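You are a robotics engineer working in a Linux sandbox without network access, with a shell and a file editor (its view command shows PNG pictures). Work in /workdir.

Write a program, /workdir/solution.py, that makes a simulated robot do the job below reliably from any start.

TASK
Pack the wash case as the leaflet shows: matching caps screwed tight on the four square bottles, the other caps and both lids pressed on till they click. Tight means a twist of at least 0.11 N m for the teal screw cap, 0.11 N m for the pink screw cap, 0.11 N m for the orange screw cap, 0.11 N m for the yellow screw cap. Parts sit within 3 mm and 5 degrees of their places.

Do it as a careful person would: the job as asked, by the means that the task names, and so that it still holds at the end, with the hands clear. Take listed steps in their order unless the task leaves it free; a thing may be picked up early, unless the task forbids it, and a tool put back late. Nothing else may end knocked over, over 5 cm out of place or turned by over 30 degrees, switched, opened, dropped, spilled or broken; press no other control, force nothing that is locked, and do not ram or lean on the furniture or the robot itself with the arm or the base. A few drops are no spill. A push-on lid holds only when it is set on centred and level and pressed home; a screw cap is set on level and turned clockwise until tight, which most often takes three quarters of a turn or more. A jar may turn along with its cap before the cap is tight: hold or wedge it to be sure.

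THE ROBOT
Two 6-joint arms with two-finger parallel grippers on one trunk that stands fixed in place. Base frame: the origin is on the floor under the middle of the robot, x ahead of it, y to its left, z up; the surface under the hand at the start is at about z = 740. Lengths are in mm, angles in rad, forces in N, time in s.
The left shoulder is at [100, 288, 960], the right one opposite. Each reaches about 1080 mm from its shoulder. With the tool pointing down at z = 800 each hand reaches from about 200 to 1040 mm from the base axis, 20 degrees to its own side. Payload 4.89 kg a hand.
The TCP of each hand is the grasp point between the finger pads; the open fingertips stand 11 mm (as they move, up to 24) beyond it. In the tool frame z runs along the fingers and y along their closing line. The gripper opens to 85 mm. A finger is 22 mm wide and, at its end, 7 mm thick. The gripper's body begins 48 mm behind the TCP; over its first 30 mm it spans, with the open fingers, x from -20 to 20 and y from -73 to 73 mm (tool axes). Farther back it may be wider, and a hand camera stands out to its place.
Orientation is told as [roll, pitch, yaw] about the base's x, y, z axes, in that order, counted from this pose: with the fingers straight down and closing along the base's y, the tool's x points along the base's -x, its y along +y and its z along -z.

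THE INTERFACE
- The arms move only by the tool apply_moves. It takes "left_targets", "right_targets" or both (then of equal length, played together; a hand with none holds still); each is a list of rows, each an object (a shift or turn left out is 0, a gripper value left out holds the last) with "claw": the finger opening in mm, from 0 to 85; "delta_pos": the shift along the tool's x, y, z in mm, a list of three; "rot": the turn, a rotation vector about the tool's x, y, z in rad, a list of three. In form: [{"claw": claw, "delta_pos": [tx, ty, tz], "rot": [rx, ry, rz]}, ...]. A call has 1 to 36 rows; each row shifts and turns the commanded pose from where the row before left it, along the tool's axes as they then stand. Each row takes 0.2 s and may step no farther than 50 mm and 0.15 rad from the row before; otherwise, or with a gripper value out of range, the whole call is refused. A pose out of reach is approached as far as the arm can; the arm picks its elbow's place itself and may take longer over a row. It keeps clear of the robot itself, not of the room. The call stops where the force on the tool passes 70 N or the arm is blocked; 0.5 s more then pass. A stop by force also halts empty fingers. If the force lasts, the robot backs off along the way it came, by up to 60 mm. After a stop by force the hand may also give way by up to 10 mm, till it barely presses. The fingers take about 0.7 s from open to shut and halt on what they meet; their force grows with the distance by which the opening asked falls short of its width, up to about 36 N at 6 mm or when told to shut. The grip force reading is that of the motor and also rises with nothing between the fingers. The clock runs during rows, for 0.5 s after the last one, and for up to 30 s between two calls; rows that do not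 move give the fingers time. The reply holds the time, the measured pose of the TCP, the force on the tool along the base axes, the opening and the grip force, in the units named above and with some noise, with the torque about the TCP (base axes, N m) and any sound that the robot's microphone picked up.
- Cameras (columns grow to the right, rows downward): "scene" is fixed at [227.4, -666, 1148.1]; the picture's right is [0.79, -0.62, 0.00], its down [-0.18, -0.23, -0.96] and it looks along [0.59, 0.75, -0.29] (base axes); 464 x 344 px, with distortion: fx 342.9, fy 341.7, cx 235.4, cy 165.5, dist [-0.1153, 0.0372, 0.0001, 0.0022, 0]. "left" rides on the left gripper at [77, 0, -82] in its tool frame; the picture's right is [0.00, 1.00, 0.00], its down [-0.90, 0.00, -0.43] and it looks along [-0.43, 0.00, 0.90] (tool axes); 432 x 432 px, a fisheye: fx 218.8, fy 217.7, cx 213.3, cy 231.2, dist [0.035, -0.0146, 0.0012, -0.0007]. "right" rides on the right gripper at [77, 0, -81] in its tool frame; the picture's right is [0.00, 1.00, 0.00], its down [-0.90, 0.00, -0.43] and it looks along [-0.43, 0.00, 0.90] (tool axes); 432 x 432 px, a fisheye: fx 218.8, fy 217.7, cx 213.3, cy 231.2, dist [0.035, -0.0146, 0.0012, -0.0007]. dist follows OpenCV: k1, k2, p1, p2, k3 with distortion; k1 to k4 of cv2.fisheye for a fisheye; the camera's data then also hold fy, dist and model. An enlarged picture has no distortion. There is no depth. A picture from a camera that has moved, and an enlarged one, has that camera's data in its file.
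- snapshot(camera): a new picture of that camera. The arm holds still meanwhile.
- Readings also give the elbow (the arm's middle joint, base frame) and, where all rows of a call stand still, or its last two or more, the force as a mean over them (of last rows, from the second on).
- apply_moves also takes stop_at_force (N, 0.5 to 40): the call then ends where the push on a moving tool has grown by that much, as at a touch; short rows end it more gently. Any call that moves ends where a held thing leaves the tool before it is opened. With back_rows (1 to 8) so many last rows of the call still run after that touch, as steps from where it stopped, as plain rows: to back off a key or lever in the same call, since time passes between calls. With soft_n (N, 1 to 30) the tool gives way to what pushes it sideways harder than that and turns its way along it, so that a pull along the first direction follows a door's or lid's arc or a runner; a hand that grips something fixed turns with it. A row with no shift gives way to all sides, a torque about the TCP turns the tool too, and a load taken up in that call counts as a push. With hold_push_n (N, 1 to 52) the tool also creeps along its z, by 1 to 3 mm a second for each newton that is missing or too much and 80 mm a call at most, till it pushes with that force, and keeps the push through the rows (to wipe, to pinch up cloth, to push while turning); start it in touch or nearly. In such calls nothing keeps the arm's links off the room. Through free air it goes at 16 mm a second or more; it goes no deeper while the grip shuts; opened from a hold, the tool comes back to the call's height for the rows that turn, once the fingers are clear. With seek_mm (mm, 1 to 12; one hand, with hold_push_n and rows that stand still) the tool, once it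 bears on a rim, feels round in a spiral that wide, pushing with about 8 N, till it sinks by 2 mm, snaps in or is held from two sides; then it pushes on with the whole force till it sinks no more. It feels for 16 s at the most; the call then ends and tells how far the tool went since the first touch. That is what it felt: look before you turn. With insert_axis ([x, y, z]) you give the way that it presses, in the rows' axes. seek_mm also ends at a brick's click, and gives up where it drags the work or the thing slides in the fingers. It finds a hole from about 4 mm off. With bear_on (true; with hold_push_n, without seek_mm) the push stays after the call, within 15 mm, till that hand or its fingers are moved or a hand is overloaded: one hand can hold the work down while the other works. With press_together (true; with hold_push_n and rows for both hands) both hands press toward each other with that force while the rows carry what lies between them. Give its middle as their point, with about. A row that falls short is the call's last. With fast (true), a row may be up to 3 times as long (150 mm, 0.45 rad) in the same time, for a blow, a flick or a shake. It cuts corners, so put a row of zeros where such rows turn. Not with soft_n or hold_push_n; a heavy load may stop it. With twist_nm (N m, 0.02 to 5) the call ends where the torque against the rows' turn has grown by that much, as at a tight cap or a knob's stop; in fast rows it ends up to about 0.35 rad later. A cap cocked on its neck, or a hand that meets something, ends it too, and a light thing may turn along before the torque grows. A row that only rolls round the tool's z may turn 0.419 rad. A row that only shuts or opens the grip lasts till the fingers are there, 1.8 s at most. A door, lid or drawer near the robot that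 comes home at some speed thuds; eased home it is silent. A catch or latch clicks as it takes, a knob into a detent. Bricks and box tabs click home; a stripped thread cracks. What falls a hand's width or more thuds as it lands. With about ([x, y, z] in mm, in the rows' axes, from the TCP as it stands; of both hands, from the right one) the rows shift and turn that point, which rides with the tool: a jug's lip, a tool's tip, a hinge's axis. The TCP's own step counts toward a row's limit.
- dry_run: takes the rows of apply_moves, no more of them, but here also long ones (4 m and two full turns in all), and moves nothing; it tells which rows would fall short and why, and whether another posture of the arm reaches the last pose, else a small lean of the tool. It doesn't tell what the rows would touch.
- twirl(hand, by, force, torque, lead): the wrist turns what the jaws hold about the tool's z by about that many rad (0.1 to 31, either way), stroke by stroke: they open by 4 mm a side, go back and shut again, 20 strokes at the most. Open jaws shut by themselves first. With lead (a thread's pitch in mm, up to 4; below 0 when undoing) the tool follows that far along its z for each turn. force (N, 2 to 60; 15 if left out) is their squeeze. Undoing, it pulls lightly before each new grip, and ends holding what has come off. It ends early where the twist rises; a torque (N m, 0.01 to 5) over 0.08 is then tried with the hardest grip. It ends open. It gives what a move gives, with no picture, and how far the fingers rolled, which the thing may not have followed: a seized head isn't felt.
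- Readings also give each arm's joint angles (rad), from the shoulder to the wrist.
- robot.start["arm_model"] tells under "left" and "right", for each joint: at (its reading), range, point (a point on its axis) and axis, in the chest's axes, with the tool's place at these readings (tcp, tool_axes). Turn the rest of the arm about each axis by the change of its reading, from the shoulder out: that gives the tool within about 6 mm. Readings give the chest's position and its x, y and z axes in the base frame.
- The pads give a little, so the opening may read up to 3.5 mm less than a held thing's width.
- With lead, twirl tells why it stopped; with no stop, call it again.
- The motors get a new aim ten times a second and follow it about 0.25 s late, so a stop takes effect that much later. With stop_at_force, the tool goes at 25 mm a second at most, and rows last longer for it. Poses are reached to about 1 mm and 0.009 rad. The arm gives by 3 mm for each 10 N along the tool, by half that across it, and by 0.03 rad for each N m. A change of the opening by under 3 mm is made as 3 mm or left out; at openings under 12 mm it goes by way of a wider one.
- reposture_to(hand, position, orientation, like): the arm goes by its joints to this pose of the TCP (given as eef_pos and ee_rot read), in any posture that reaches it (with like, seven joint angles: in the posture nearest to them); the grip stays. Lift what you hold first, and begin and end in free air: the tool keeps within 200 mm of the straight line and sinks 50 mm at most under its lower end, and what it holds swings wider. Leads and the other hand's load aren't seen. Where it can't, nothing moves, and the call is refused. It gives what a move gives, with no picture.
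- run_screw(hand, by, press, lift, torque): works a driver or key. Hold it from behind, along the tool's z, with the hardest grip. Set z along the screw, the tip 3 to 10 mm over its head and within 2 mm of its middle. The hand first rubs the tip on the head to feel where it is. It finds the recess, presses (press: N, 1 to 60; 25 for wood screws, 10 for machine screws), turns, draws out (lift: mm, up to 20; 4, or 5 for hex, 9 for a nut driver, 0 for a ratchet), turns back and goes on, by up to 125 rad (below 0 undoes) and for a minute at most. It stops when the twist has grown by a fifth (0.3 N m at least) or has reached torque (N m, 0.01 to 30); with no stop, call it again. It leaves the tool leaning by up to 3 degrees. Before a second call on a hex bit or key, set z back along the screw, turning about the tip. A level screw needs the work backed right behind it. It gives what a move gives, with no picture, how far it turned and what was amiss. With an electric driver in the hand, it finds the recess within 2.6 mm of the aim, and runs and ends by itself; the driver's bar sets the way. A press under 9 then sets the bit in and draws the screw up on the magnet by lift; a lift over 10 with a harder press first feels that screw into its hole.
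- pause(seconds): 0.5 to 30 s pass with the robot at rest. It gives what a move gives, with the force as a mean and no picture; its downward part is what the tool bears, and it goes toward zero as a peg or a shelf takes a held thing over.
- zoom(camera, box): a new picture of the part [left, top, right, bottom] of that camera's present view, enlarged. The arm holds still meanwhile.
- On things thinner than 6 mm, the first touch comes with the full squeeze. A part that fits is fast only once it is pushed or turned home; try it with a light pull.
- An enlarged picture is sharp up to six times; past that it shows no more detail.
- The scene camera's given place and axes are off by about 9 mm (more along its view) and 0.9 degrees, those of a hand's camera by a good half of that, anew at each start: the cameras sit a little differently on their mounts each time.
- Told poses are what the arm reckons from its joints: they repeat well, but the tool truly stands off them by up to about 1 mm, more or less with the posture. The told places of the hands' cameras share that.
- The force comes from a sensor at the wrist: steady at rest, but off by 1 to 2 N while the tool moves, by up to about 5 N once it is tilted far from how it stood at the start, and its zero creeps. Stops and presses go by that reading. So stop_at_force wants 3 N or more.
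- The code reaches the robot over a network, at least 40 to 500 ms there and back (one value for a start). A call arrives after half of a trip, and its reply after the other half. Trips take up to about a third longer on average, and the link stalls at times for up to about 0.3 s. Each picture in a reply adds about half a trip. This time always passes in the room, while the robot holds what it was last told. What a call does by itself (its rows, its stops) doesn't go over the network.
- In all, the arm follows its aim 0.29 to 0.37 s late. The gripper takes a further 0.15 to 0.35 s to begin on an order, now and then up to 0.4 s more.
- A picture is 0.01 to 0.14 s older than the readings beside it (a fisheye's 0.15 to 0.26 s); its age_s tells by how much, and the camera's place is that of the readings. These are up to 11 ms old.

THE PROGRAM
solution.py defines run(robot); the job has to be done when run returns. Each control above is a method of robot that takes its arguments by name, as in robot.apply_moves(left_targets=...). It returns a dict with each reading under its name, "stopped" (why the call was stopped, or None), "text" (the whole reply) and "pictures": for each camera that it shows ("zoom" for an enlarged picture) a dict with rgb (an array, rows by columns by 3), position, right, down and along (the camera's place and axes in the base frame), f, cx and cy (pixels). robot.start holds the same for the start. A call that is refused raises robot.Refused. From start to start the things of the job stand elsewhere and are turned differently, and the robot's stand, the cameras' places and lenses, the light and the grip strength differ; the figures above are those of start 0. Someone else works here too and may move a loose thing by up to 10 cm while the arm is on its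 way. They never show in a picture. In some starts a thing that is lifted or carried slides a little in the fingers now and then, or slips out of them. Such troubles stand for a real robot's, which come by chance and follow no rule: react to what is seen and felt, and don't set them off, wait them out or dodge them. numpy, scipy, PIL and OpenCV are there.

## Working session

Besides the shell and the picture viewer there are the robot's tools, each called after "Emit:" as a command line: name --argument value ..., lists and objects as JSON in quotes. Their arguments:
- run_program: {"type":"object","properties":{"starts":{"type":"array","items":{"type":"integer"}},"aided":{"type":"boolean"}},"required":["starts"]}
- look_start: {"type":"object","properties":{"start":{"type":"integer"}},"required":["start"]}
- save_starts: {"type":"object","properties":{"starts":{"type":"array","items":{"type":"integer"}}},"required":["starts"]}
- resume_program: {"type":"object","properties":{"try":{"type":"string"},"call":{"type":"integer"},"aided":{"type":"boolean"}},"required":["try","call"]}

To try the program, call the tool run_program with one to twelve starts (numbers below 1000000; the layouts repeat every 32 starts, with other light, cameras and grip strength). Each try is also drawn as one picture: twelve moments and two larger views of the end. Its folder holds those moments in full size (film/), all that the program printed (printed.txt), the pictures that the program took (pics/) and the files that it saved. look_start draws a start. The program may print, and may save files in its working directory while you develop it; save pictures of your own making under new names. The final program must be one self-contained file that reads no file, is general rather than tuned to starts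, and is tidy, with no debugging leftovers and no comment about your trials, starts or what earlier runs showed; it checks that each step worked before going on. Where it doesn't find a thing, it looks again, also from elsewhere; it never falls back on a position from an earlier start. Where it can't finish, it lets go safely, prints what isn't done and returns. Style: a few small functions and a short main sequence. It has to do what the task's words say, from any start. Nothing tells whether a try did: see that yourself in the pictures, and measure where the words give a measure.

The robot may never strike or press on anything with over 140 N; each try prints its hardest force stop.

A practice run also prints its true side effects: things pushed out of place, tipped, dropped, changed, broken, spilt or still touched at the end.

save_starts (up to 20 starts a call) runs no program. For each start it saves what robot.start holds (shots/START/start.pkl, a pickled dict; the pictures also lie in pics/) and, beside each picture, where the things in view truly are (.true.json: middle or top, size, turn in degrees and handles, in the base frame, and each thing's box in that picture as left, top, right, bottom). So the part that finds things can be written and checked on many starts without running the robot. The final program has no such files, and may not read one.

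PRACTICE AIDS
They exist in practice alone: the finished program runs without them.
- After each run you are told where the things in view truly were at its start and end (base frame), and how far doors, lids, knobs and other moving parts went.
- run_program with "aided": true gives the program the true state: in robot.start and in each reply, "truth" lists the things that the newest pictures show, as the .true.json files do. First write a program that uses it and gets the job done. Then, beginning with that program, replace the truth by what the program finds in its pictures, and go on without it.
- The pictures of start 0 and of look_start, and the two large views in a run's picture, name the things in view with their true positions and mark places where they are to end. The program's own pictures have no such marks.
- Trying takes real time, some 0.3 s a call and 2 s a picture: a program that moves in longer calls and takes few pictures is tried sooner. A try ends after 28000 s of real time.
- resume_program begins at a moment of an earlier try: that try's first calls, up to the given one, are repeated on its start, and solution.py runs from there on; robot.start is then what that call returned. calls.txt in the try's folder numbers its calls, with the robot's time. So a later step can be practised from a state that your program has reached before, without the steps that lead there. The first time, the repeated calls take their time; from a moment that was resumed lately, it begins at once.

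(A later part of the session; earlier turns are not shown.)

```bash
cd /workdir && cat build.sh && wc -l src/*.py
```

```text
#!/bin/sh
# ./build.sh -> dev build with logging; ./build.sh final -> plain program
cd /workdir
if [ "$1" = final ]; then cat src/[a-g]_*.py > solution.py; else cat src/[a-g]_*.py src/y_debug.py $1 > solution.py; fi
python3 -m py_compile solution.py
  289 src/a_shapes.py
  287 src/b_vision.py
  169 src/c_plan.py
   85 src/d_arm.py
  170 src/e_scene.py
  114 src/f_looks.py
  267 src/g_work.py
   75 src/y_debug.py
 1456 total
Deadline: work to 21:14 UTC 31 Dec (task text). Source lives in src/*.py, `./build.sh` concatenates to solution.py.
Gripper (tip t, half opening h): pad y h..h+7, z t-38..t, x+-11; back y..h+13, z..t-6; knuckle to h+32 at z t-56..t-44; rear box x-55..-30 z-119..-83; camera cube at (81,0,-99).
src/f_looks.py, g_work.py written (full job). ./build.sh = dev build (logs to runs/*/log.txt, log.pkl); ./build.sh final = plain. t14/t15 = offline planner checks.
```

```bash
cd /workdir && cat src/a_shapes.py src/b_vision.py
```

```text
"""Packs the wash case in the order of its leaflet.

The hand cameras are calibrated on the case, every thing is found by its colour and shape, and each part
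is then picked, checked in the fingers and set home under force guard. Lengths are in mm, angles in rad.
"""
from contextlib import suppress
from functools import lru_cache
from itertools import product

import cv2
import numpy as np
from numpy.linalg import inv, norm
from scipy.spatial import ConvexHull
from scipy.spatial.transform import Rotation

TABLE = 740.0
FLOOR, FOAM = 6.0, 28.0  # heights of the pockets' floor and of the foam's top over the table
PI = np.pi


class Trouble(Exception):
    """A step did not work."""


# ---------------------------------------------------------------- geometry

def pose(at=(0, 0, 0), yaw=0.0, pitch=0.0, roll=0.0):
    matrix = np.eye(4)
    matrix[:3, :3] = Rotation.from_euler('xyz', [roll, pitch, yaw]).as_matrix()
    matrix[:3, 3] = at
    return matrix


def nudge(step):
    """The pose of a shift and a rotation vector."""
    matrix = pose(step[:3])
    matrix[:3, :3] = Rotation.from_rotvec(step[3:]).as_matrix()
    return matrix


def raised(matrix, by):
    return pose((0, 0, by)) @ matrix


def moved(matrix, points):
    return np.asarray(points, float) @ matrix[:3, :3].T + matrix[:3, 3]


def unit(vectors):
    return vectors / norm(vectors, axis=-1, keepdims=True)


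def wrapped(angle):
    return (angle + PI) % (2 * PI) - PI


def lattice(low, high, spacing):
    """Points that fill a box, no farther apart than spacing."""
    axes = [np.linspace(a, b, int(np.ceil(abs(b - a) / spacing)) + 1) for a, b in zip(low, high)]
    return np.array(list(product(*axes)))


def along(ring, spacing):
    """Evenly spaced points on a closed polygon, and its direction at each."""
    sides = np.roll(ring, -1, 0) - ring
    lengths = norm(sides, axis=1)
    ends = np.cumsum(lengths)
    way = np.arange(spacing / 2, ends[-1], spacing)
    side = np.searchsorted(ends, way)
    direction = unit(sides[side])
    return ring[side] + direction * (way - ends[side] + lengths[side])[:, None], direction


class Piece:
    """A convex solid of one colour."""

    def __init__(self, colour, corners):
        self.colour, self.corners = colour, np.array(corners, float)
        self.planes = np.unique(ConvexHull(self.corners).equations.round(5), axis=0)

    def distance(self, points):
        return (points @ self.planes[:, :3].T + self.planes[:, 3]).max(-1)

    def entry(self, eye, points):
        """The share of the way from eye to each point at which the line enters the piece; inf if never."""
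        slope = (points - eye) @ self.planes[:, :3].T + 1e-9
        share = -(eye @ self.planes[:, :3].T + self.planes[:, 3]) / slope
        enter = np.where(slope < 0, share, 0).max(-1)
        return np.where(enter < np.where(slope > 0, share, np.inf).min(-1), enter, np.inf)

    def outline(self, eye, spacing):
        """Points of the silhouette seen from eye, and its direction (the piece lies to the left)."""
        sight = self.corners - eye
        ahead = unit(sight.mean(0))
        right = unit(np.cross(ahead, np.eye(3)[np.argmin(abs(ahead))]))
        flat = sight @ np.c_[right, np.cross(right, ahead)] / (sight @ ahead)[:, None]
        return along(self.corners[cv2.convexHull(np.float32(1000 * flat), returnPoints=False).ravel()], spacing)

    def rim(self, eye, spacing):
        """The same for the half of an end's rim that is not part of the silhouette."""
        heights = self.corners[:, 2]
        ring = self.corners[heights == heights.max()] if eye[2] > 0 else self.corners[heights == heights.min()][::-1]
        points, directions = along(ring, spacing)
        near = (np.cross(directions, (0, 0, np.sign(eye[2]))) * (eye - points)).sum(1) > 0
        return points[near], directions[near]


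def circle(z, radius):
    return [(radius * np.cos(a), radius * np.sin(a), z) for a in np.linspace(0, 2 * PI, 36, endpoint=False)]


def oblong(z, x, y, cut=0.01):
    quarter = [(x, y - cut), (x - cut, y), (cut - x, y), (-x, y - cut)]
    return [(sign * a, sign * b, z) for sign in (1, -1) for a, b in quarter]


def rod(colour, *levels):
    """A round piece from (z, radius) levels."""
    return Piece(colour, [corner for level in levels for corner in circle(*level)])


def block(colour, *levels):
    """A square piece from (z, half length, half width, corner cut) levels."""
    return Piece(colour, [corner for level in levels for corner in oblong(*level)])


def box(colour, low, high):
    return Piece(colour, list(product(*zip(low, high))))


# ---------------------------------------------------------------- the things of the job

class Thing:
    """Convex pieces that stand on z = 0 of their own frame; the first is the one to look for and to grip."""

    def __init__(self, name, pieces, repeats=1):
        self.name, self.pieces, self.colour = name, pieces, pieces[0].colour
        self.repeats = repeats  # how often it looks the same in a full turn; 0 if it is round
        self.corners = np.vstack([piece.corners for piece in pieces])
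        self.height = self.corners[:, 2].max()
        self.middle = (self.corners.min(0) + self.corners.max(0)) / 2
        self.radius = norm(self.corners - self.middle, axis=1).max()
        self.pale = self.colour == 'white' and self.radius < 50
        self.pose = None

    @property
    def centre(self):
        return moved(self.pose, self.middle)

    def distance(self, points):
        local = moved(inv(self.pose), points)
        return np.min([piece.distance(local) for piece in self.pieces], 0)

    def entry(self, eye, points, colour=None):
        back = inv(self.pose)
        eye, points = moved(back, eye), moved(back, points)
        shares = [piece.entry(eye, points) for piece in self.pieces if colour in (None, piece.colour)]
        return np.min(shares + [np.full(len(points), np.inf)], 0)

    def edges(self, eye, spacing):
        """(colour, points, directions) of the outlines seen from eye, all in the thing's own frame.

        White sides take on the colour of the table, so a white part is also known by its rims.
        """
        rims = [piece for piece in self.pieces if piece.colour == 'white'] if self.pale else []
        return ([(piece.colour, *piece.outline(eye, spacing)) for piece in self.pieces if piece.colour]
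                + [(piece.colour, *piece.rim(eye, spacing)) for piece in rims])

    def probes(self, rest):
        """(x, y, z, colour, weight): its colours from above in a pose of rest, and a ring that lacks them."""
        corners, back = moved(rest, self.corners), inv(rest)
        ground = lattice((*corners.min(0)[:2] - 12, 0), (*corners.max(0)[:2] + 12, 0), 4 if self.radius < 200 else 8)
        pieces = [piece for piece in self.pieces if piece.colour]
        tops = np.array([500 * (1 - piece.entry(moved(back, ground + (0, 0, 500)), moved(back, ground)))
                         for piece in pieces])
        inside = np.flatnonzero(np.isfinite(tops.max(0)))
        apart = norm(ground[:, None] - ground[inside], axis=2)
        ring = np.flatnonzero((apart.min(1) > 6) & (apart.min(1) < 13))
        low = moved(rest, self.pieces[0].corners)[:, 2].min() + 8
        probes = []
        for cells, models, weight in (inside, inside, 0.5), (ring, inside[apart[ring].argmin(1)], -0.5):
            for (x, y, _), top in zip(ground[cells], tops[:, models].T):
                probes += [(x, y, top.max() - 2, pieces[top.argmax()].colour, weight / len(cells)),
                           (x, y, top.max() - 2 if self.radius > 200 else low, self.colour, weight / len(cells))]
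        return [(x, y, z, 'pale' if self.pale else colour, weight) for x, y, z, colour, weight in probes]


class Part(Thing):
    """A thing to pack: where it goes in the case, how it is fixed there and how low the fingertips may reach."""

    def __init__(self, name, pieces, repeats, place, fixing, tips, host=None):
        super().__init__(name, pieces, repeats)
        self.place, self.fixing, self.tips, self.host = pose(place), fixing, tips, host
        self.hollow, self.facing_known = host is not None, True
        self.brought = self.fixed = self.packed = False  # carried to the case, made fast there, seen to be right
        self.doubted = []  # places where a close look did not show it


POCKETS = {'teal': (-87, 30, 17.5, 17.5), 'pink': (-29, 30, 17.5, 17.5), 'orange': (29, 30, 17.5, 17.5),
           'yellow': (87, 30, 17.5, 17.5), 'spray': (-98, -32, 14.5), 'pot': (-42, -32, 19.5),
           'brush': (10, -32, 11.5), 'balm': (52, -32, 10), 'soap': (97, -32, 13.5, 21.5)}
BOTTLES = {'teal': 'shampoo', 'pink': 'conditioner', 'orange': 'shower gel', 'yellow': 'lotion'}


class Case(Thing):
    """The case is seen by its foam: the outer edge, the pockets and the colour marks."""

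    def __init__(self):
        super().__init__('wash case', [block('white', (0, 128, 66), (FOAM - 0.1, 128, 66))])
        holes = list(POCKETS.values()) + [(POCKETS[colour][0], 6, 14, 3.5) for colour in BOTTLES]
        self.rings = [np.array(oblong(FOAM, 124, 62))] + [
            np.array((circle if len(size) == 1 else oblong)(FOAM, *size))[::-1] + (x, y, 0) for x, y, *size in holes]

    def edges(self, eye, spacing):
        """The outer edge is left out where the foam's side, of the same white, faces the eye."""
        (points, directions), *holes = (along(ring, 2 * spacing) for ring in self.rings)
        far = (np.cross(directions, (0, 0, 1)) * (eye - points)).sum(1) < 0
        return [('white', *map(np.vstack, zip((points[far], directions[far]), *holes)))]

    def probes(self, rest):
        points = lattice((-136, -72, FOAM), (136, 72, FOAM), 8)
        within = [[cv2.pointPolygonTest(np.float32(ring[:, :2]), tuple(point[:2]), False) > 0 for ring in self.rings]
                  for point in points]
        foam = np.array([inside[0] and not any(inside[1:]) for inside in within])
        return ([(*point, 'white', 1 / foam.sum() if on else -1 / (~foam).sum()) for point, on in zip(points, foam)]
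                + [(POCKETS[colour][0], 6, FOAM, colour, 0.1) for colour in BOTTLES])


def parts_in_order():
    """The parts in the order of the leaflet."""
    def standing(name, pocket, repeats, tips, *pieces):
        return Part(name, pieces, repeats, (*POCKETS[pocket][:2], FLOOR), 'pocket', tips)

    def cap(name, host, seat, fixing, tips, piece):
        return Part(name, [piece], 0, host.place[:3, 3] + (0, 0, seat), fixing, tips, host)

    bottles = [standing(f'{name} bottle', colour, 4, 32,
                        block(colour, (0, 15.6, 15.6, 1), (1.3, 16.8, 16.8, 1.8), (56.5, 16.8, 16.8, 1.8), (60, 14, 14, 1.8)),
                        rod(colour, (60, 7.7), (72, 7.7)), rod('white', (72, 6.2), (72.2, 6.2)))
               for colour, name in BOTTLES.items()]
    screw_caps = [cap(f'{bottle.colour} screw cap', bottle, 60, 'screw', 3, rod(bottle.colour, (0, 12.7), (18, 12.7)))
                  for bottle in bottles]
    brush = standing('toothbrush', 'brush', 0, 26, rod('green', (0, 10.7), (46.3, 10.7)),
                     rod('green', (46.3, 7.8), (53, 7.8)), rod(None, (53, 5), (90, 5)))
    pot = standing('cream pot', 'pot', 0, 24, rod('white', (0, 18.9), (35.5, 18.9)),
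                   rod('white', (35.5, 15.7), (44, 15.7)), rod('wood', (44, 13.9), (44.1, 13.9)))
    spray = standing('spray bottle', 'spray', 0, 30, rod('purple', (0, 13.7), (54, 13.7)),
                     rod('white', (54, 10.5), (63, 10.5)), rod('white', (63, 5.8), (74.5, 5.8)))
    soap = standing('soap case', 'soap', 2, 32,
                    block('blue', (0, 11, 19, 1), (2, 12.9, 20.8, 1.8), (55.5, 12.9, 20.8, 1.8), (58, 10.3, 18.2, 0.5)))
    balm = standing('lip balm', 'balm', 0, 35, rod('red', (11.5, 9.3), (61.7, 9.3)), rod(None, (0, 9.3), (11.5, 9.3)))
    push_caps = [cap('green tube cap', brush, 46, 'snap', 14, rod('green', (0, 11), (48.2, 11))),
                 cap('white pot lid', pot, 36, 'snap', 3, rod('white', (0, 19.6), (15, 19.6))),
                 cap('purple spray cap', spray, 54, 'snap', 5, rod('purple', (0, 13.7), (26, 13.7)))]
    lid = Part('clear lid', [block('blue', (92.5, 7.4, 39.4, 1), (116.2, 7.4, 39.4, 1)), block(None, (0, 66, 128), (92.5, 66, 128))],
               2, (0, 0, 18), 'snap', 95)
    lid.place = lid.place @ pose(yaw=PI / 2)
    return bottles + screw_caps + [brush, pot, spray, soap, balm] + push_caps + [lid]


def leaflet():
    """It leans back at 60 degrees from its foot line; only its lower half is looked for."""
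    def sheet(colour, length):
        return Piece(colour, [(0.5 * up + thick, y, 0.866 * up)
                              for up in (0, length) for y in (-210, 210) for thick in (0, 3)])
    return Thing('leaflet', [sheet('white', 150), sheet(None, 297)])


def fingertip(opening):
    """How far the fingertips stand beyond the TCP."""
    return np.sqrt(57.15 ** 2 - (opening / 2 - 4.9) ** 2) - 32.3


def gripper_boxes(opening):
    """The pads, fingers, knuckles, links and palm as (low, high) corners in the tool's frame."""
    half, tip = opening / 2, fingertip(opening)
    finger = [((-11, half, tip - 38), (11, half + 7, tip)),
              ((-8, half + 7, tip - 38), (8, half + 13, tip - 6)),
              ((-14, half + 2, tip - 46), (14, half + 16, tip - 38)),
              ((-14, half + 2, tip - 58), (14, half + 32, tip - 44)),
              ((-20, 10, -85), (20, max(half + 30, 66), tip - 58))]
    both = [(np.multiply(low, (1, side, 1)), np.multiply(high, (1, side, 1)))
            for low, high in finger for side in (1, -1)]
    return both + [((-20, -24, -85), (20, 24, -48))]


@lru_cache(None)
def gripper_pieces(opening):
    return [box(None, low, high) for low, high in gripper_boxes(opening)]


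# ---------------------------------------------------------------- seeing

# log(red / green) and log(blue / green) of each colour, less those of the table's wood
HUES = {'wood': (0, 0), 'white': (-0.1, 0.22), 'teal': (-1.05, 0.2), 'pink': (0.5, 0.48), 'orange': (0.44, -0.72),
        'yellow': (0.03, -0.9), 'purple': (0.2, 0.88), 'green': (-0.6, -0.42), 'red': (0.8, 0.0),
        'blue': (-0.38, 0.46)}
CHANNEL = {colour: index for index, colour in enumerate([*HUES, 'pale'])}
MOUNT_SLACK = (3, 3, 6, 0.006, 0.006, 0.006)


def hue(rgb):
    logs = np.log(rgb + 2)
    return np.stack([logs[..., 0] - logs[..., 1], logs[..., 2] - logs[..., 1], logs[..., 1]], -1)


class Camera:
    """What is learnt about a hand's camera: its mounting error, and how the table's wood looks to it."""

    def __init__(self):
        self.mount, self.wood = np.eye(4), np.zeros(3)

    def likeness(self, rgb):
        """How much each pixel is of each colour of HUES, from 0 to 1."""
        seen = np.float32(hue(rgb) - self.wood)
        hues = np.float32(list(HUES.values()))
        fit = (seen[..., :2] @ hues.T - (hues ** 2).sum(1) / 2) / 0.01
        odds = np.exp(fit - fit.max(-1, keepdims=True))
        shares = odds / odds.sum(-1, keepdims=True)
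        shares[..., CHANNEL['white']] *= np.clip((seen[..., 2] + 1.3) / 0.5, 0, 1)
        return shares

    def might_be(self, colour, rgb):
        """The same for one colour, but lenient: in the shade colours fade and take on the table's."""
        if colour in ('white', 'wood'):
            shares = self.likeness(rgb)
            return 0.6 * shares[..., :2].sum(-1) + 0.4 * shares[..., CHANNEL[colour]]
        seen, full = (hue(rgb) - self.wood)[..., :2], np.array(HUES[colour])
        strength, agreement = seen @ full / (full @ full), unit(seen + 1e-9) @ unit(full)
        return np.clip(5 * strength - 1.5, 0, 1) * np.clip(10 * agreement - 8, 0, 1)


class View:
    """A picture, with the camera that took it and the gripper as it stood."""

    def __init__(self, picture, camera, tool, opening):
        self.picture, self.camera = picture, camera
        self.rgb = cv2.GaussianBlur(np.float32(picture['rgb']), (0, 0), 0.8)
        self.told = told_pose(picture)
        self.opening = round(opening)
        self.gripper = Thing('gripper', gripper_pieces(self.opening))
        self.gripper.pose = tool

    @property
    def pose(self):
        return self.told @ self.camera.mount

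    @property
    def eye(self):
        return self.pose[:3, 3]

    def project(self, points):
        return pixels(self.picture, moved(inv(self.pose), points))

    def shows(self, points, margin=3):
        spots, size = self.project(points), len(self.rgb)
        inside = (spots.min(-1) > margin) & (spots.max(-1) < size - 1 - margin)
        if self.picture.get('model') == 'fisheye':
            inside &= norm(spots - (self.picture['cx'], self.picture['cy']), axis=-1) < 0.55 * size
        return inside

    def sample(self, points, image=None):
        """The image (the picture if none is given) at a two-dimensional array of points in space."""
        spots = np.float32(self.project(points))
        return cv2.remap(self.rgb if image is None else image, spots, None, cv2.INTER_LINEAR)

    def colours(self):
        """The likeness to each colour, and how much paler each white or wooden pixel is than its surroundings."""
        shares = self.camera.likeness(self.rgb)
        change = hue(self.rgb) - hue(np.float32(cv2.medianBlur(np.uint8(self.rgb), 71)))
        pale = np.clip(change @ np.float32([-2, 4, 2]) - 0.2, 0, 1) * shares[..., :2].sum(-1)
        return np.dstack([shares, pale])

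    def unmasked(self):
        """1 for the pixels of a whole picture that show the room, 0 for the gripper and the lens's rim."""
        size = len(self.rgb)
        mask = np.zeros((size, size), np.uint8)
        cv2.circle(mask, (int(self.picture['cx']), int(self.picture['cy'])), int(0.55 * size), 1, -1)
        for low, high in gripper_boxes(self.opening):
            spots = self.project(moved(self.gripper.pose, lattice(low, high, 8)))
            cv2.fillConvexPoly(mask, cv2.convexHull(np.int32(spots)), 0)
        return np.float32(cv2.erode(mask, np.ones((7, 7), np.uint8)))


def told_pose(picture):
    told = pose(picture['position'])
    told[:3, :3] = Rotation.from_matrix(np.c_[picture['right'], picture['down'], picture['along']]).as_matrix()
    return told


def pixels(picture, local):
    """Where points, given in the camera's own axes, lie in a picture."""
    if picture.get('model') == 'fisheye':
        off = np.hypot(local[..., 0], local[..., 1]) + 1e-9
        angle = np.minimum(np.arctan2(off, local[..., 2]), 1.5)
        scale = angle * np.polyval([*picture['dist'][::-1], 1], angle ** 2) / off
    else:
        scale = 1 / np.maximum(local[..., 2], 1)
    focal = picture['f'], picture.get('fy', picture['f'])
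    return local[..., :2] * scale[..., None] * focal + (picture['cx'], picture['cy'])


def learn_wood(views):
    """The middle colour of the table in the given pictures of one camera."""
    ground = lattice((450, -300, TABLE), (880, 520, TABLE), 10)[None]
    seen = [hue(view.sample(ground))[view.sample(ground, view.unmasked()) > 0.99] for view in views]
    views[0].camera.wood = np.median(np.vstack(seen), 0)


class TopView:
    """Maps of the colours at each height over the table, as the mean of several whole pictures."""
    CELL, LAYER = 4, 6

    def __init__(self, views):
        self.views, self.maps = views, {}
        self.xs, self.ys = np.arange(300, 1240, self.CELL), np.arange(-560, 680, self.CELL)
        self.masks = [view.unmasked() for view in views]
        self.images = [view.colours() for view in views]

    def ground(self, z):
        return np.stack(np.broadcast_arrays(self.xs[:, None], self.ys, TABLE + z), -1)

    def at(self, z):
        layer = round(z / self.LAYER)
        if layer not in self.maps:
            points, total, weights = self.ground(layer * self.LAYER), 0, 0.02
            for view, mask, image in zip(self.views, self.masks, self.images):
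                weight = np.float32(view.sample(points, mask) * unit(view.eye - points)[..., 2] ** 3)[..., None]
                total, weights = total + weight * view.sample(points, image), weights + weight
            self.maps[layer] = total / weights
        return self.maps[layer]

    def match(self, probes, yaw):
        """How well the probes fit at each cell when they are turned by yaw."""
        kernels, cos, sin = {}, np.cos(yaw), np.sin(yaw)
        half = int(max(np.hypot(x, y) for x, y, *_ in probes) / self.CELL) + 1
        for x, y, z, colour, weight in probes:
            kernel = kernels.setdefault((round(z / self.LAYER), colour), np.zeros((2 * half + 1,) * 2, np.float32))
            kernel[half + round((x * cos - y * sin) / self.CELL), half + round((x * sin + y * cos) / self.CELL)] += weight
        return sum(cv2.filter2D(self.at(layer * self.LAYER)[..., CHANNEL[colour]], -1, kernel)
                   for (layer, colour), kernel in kernels.items())

    def rings(self, piece):
        """How well edges of any colour follow the rim of a round piece that stands on each cell."""
        radius, _, z = piece.corners.max(0)
        points, total, weights = cv2.resize(self.ground(z), None, fx=2, fy=2), 0, 0.02
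        for view, mask in zip(self.views, self.masks):
            image = hue(view.sample(points)) * np.float32((1, 1, 0.4))
            twice = ((cv2.Sobel(image, -1, 0, 1) + 1j * cv2.Sobel(image, -1, 1, 0)) ** 2).sum(-1)
            weight = view.sample(points, mask) * unit(view.eye - points)[..., 2] ** 3
            total, weights = total + weight * twice / (abs(twice) + 0.01), weights + weight
        spots = np.arange(-12, 13) * self.CELL / 2
        spots = spots[:, None] + 1j * spots
        kernel, edges = np.exp(2j * np.angle(spots) - (abs(spots) - radius) ** 2 / 2), total / weights
        score = cv2.filter2D(edges.real, -1, kernel.real) + cv2.filter2D(edges.imag, -1, kernel.imag)
        return score.reshape(len(self.xs), 2, -1, 2).max((1, 3)) / abs(kernel).sum()

    def candidates(self, thing, rest, yaws, prior):
        """The scores and poses of the thing's best fits in a pose of rest, best first; prior adds to each cell's."""
        probes = thing.probes(rest)
        scores = np.array([self.match(probes, yaw) + prior for yaw in yaws])
        if thing.pale and rest[2, 2] > 0.9:
            scores += np.mean([self.rings(piece) for piece in thing.pieces], 0) - 0.3
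        while scores.max() > 0.1:
            turn, row, column = np.unravel_index(scores.argmax(), scores.shape)
            yield scores.max(), pose((self.xs[row], self.ys[column], TABLE), yaws[turn]) @ rest
            scores[:, max(row - 6, 0):row + 7, max(column - 6, 0):column + 7] = -1

    def footprint(self, things, margin):
        """The cells that lie under the things or within margin of them."""
        cells = np.zeros((len(self.xs), len(self.ys)), np.uint8)
        for thing in things:
            spots = (moved(thing.pose, thing.corners)[:, 1::-1] - (self.ys[0], self.xs[0])) / self.CELL
            cv2.fillConvexPoly(cells, cv2.convexHull(np.int32(spots.round())), 1)
        return cv2.distanceTransform(1 - cells, cv2.DIST_L2, 3) <= margin / self.CELL

    def tabletop(self):
        """The cells that have wood around them."""
        return cv2.GaussianBlur(self.at(0)[..., CHANNEL['wood']], (0, 0), 7) > 0.2


def table_edge(views):
    """The y of the table's left edge, or None if the pictures show none; and how far they show the table."""
    ys = np.arange(540, 820)
    points = np.stack(np.broadcast_arrays(np.arange(480, 880, 4)[:, None], ys, TABLE), -1)
    seen = np.vstack([view.sample(points, view.unmasked()) > 0.99 for view in views])
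    hues = np.ma.array(np.vstack([hue(view.sample(points)) for view in views]), mask=~np.dstack([seen] * 3))
    shown = seen[:, 8:].sum(0) > 25
    change = norm(np.ma.median(hues[:, 8:] - hues[:, :-8], 0).filled(0) * (1, 1, 0.4), axis=1) * shown
    return (ys[np.argmax(change > 0.12) + 8] if change.max() > 0.12 else None), ys[shown.sum()]


def visible_edges(view, thing, others):
    """The thing's outlines that the view should show, as (colour, points, directions) in the base frame."""
    eye = view.eye
    spacing = max(1.5, 3 * norm(thing.centre - eye) / view.picture['f'])
    near = [other for other in others
            if norm(np.cross(other.centre - eye, unit(thing.centre - eye))) < other.radius + 1.5 * thing.radius]
    for colour, points, directions in thing.edges(moved(inv(thing.pose), eye), spacing):
        points, directions = moved(thing.pose, points), directions @ thing.pose[:3, :3].T
        beside = points + unit(np.cross(points - eye, directions))
        seen = view.shows(points)
        if not isinstance(thing, Case):
            seen &= thing.entry(eye, beside) > 0.99
        for other in near + [view.gripper]:
            seen &= np.minimum(other.entry(eye, beside), other.entry(eye, 2 * points - beside)) > 0.995
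        for other in near + [thing] if colour != 'white' else []:
            seen &= np.isinf(other.entry(eye, beside, colour))  # no edge shows against the same colour
        if seen.any():
            yield colour, points[seen], directions[seen]


def nearest_edges(view, colour, points, directions, reach):
    """How far outward of each point the picture shows an edge with that colour inside, and how clearly."""
    outward = unit(np.cross(points - view.eye, directions))
    pixel = norm(points.mean(0) - view.eye) / view.picture['f']
    step = max(reach / 12, pixel / 2, 0.12)
    offsets = np.arange(-20, 21) * step
    lines = points[:, None] + offsets[:, None] * outward[:, None]
    profile = np.mean([view.sample(lines + side * max(1.5 * pixel, 0.5) * directions[:, None]) for side in (-1, 0, 1)], 0)
    means = sum(profile[:, i:i + 38] for i in range(4)) / 4
    deep, inner, outer, offsets = means[:, :30], means[:, 3:33], means[:, 7:37], offsets[7:37] - step / 2
    contrast = norm((hue(inner) - hue(outer)) * (1, 1, 0.4), axis=-1)
    clarity = np.minimum(contrast, 0.8) ** 0.5 * contrast ** 0.25 * view.camera.might_be(colour, deep)
    peak = (clarity * np.exp(-(offsets / max(reach, 2 * pixel)) ** 2 / 2)).argmax(1)
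    rows = np.arange(len(points))
    rise = ((inner - outer) * (inner - outer)[rows, peak][:, None]).sum(-1)
    rise *= abs(np.arange(30) - peak[:, None]) <= 4
    rise = np.maximum(rise - rise.max(1, keepdims=True) / 2, 1e-9)
    return outward, rise @ offsets / rise.sum(1), np.clip(clarity[rows, peak] / 0.15 - 0.5, 0, 1), pixel


def slopes(frame, points, normals):
    """How points move along their normals with a small shift and turn in the axes of frame."""
    points, normals = moved(inv(frame), points), normals @ frame[:3, :3]
    return np.c_[normals, np.cross(points, normals)]


def fit(thing, views, slack, others=(), reach=5.0, axes=np.eye(4), calibrate=False):
    """Moves the thing's pose onto its edges in the views and returns the share of its outline that is seen there.

    slack: how far it may be off, as three shifts and three turns about its centre along the given axes.
    With calibrate, the camera's mounting error is fitted too.
    """
    frame = axes.copy()
    frame[:3, 3] = thing.centre
    start, mount, error, share = inv(frame) @ thing.pose, views[0].camera.mount, np.zeros(12), 0.0
    spread = np.r_[slack, np.multiply(MOUNT_SLACK, 1 if calibrate else 1e-6)]
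    for reach in np.geomspace(reach, 1, 3 + int(np.log2(reach))):
        rows, misses, weights, hits = [], [], [], []
        for view in views:
            for colour, points, directions in visible_edges(view, thing, others):
                outward, miss, clear, pixel = nearest_edges(view, colour, points, directions, reach)
                rows.append(np.c_[slopes(frame, points, outward), -slopes(view.pose, points, outward)])
                misses.append(miss)
                weights.append(np.c_[clear / (0.2 + 2 * pixel), np.full(len(miss), max(reach / 3, 0.6 * pixel))])
                hits.append(clear * (abs(miss) < 0.4 + pixel))
        if sum(map(len, misses)) < 12:
            return 0.0
        rows, misses, (weight, scale) = np.vstack(rows) * spread, np.concatenate(misses), np.vstack(weights).T
        step = np.zeros(12)
        for _ in range(4):
            trust = weight ** 2 / (1 + ((misses - rows @ step) / scale) ** 2)
            step = np.linalg.solve(rows.T * trust @ rows + np.eye(12), rows.T * trust @ misses - error / spread)
        error, share = error + step * spread, np.concatenate(hits).mean()
        thing.pose = frame @ nudge(error[:6]) @ start
        if calibrate:
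            views[0].camera.mount = mount @ nudge(error[6:])
    return share


def hollowness(view, cap, z):
    """How much darker than its rim the middle of the cap's end at z is: near 0 for a closed end."""
    radius = cap.corners[:, 0].max()
    rim, middle = np.log(view.sample(moved(cap.pose, [circle(z, radius - 1.4), circle(z, radius - 5)])).sum(-1))
    return np.quantile(rim - middle, 0.75)
```

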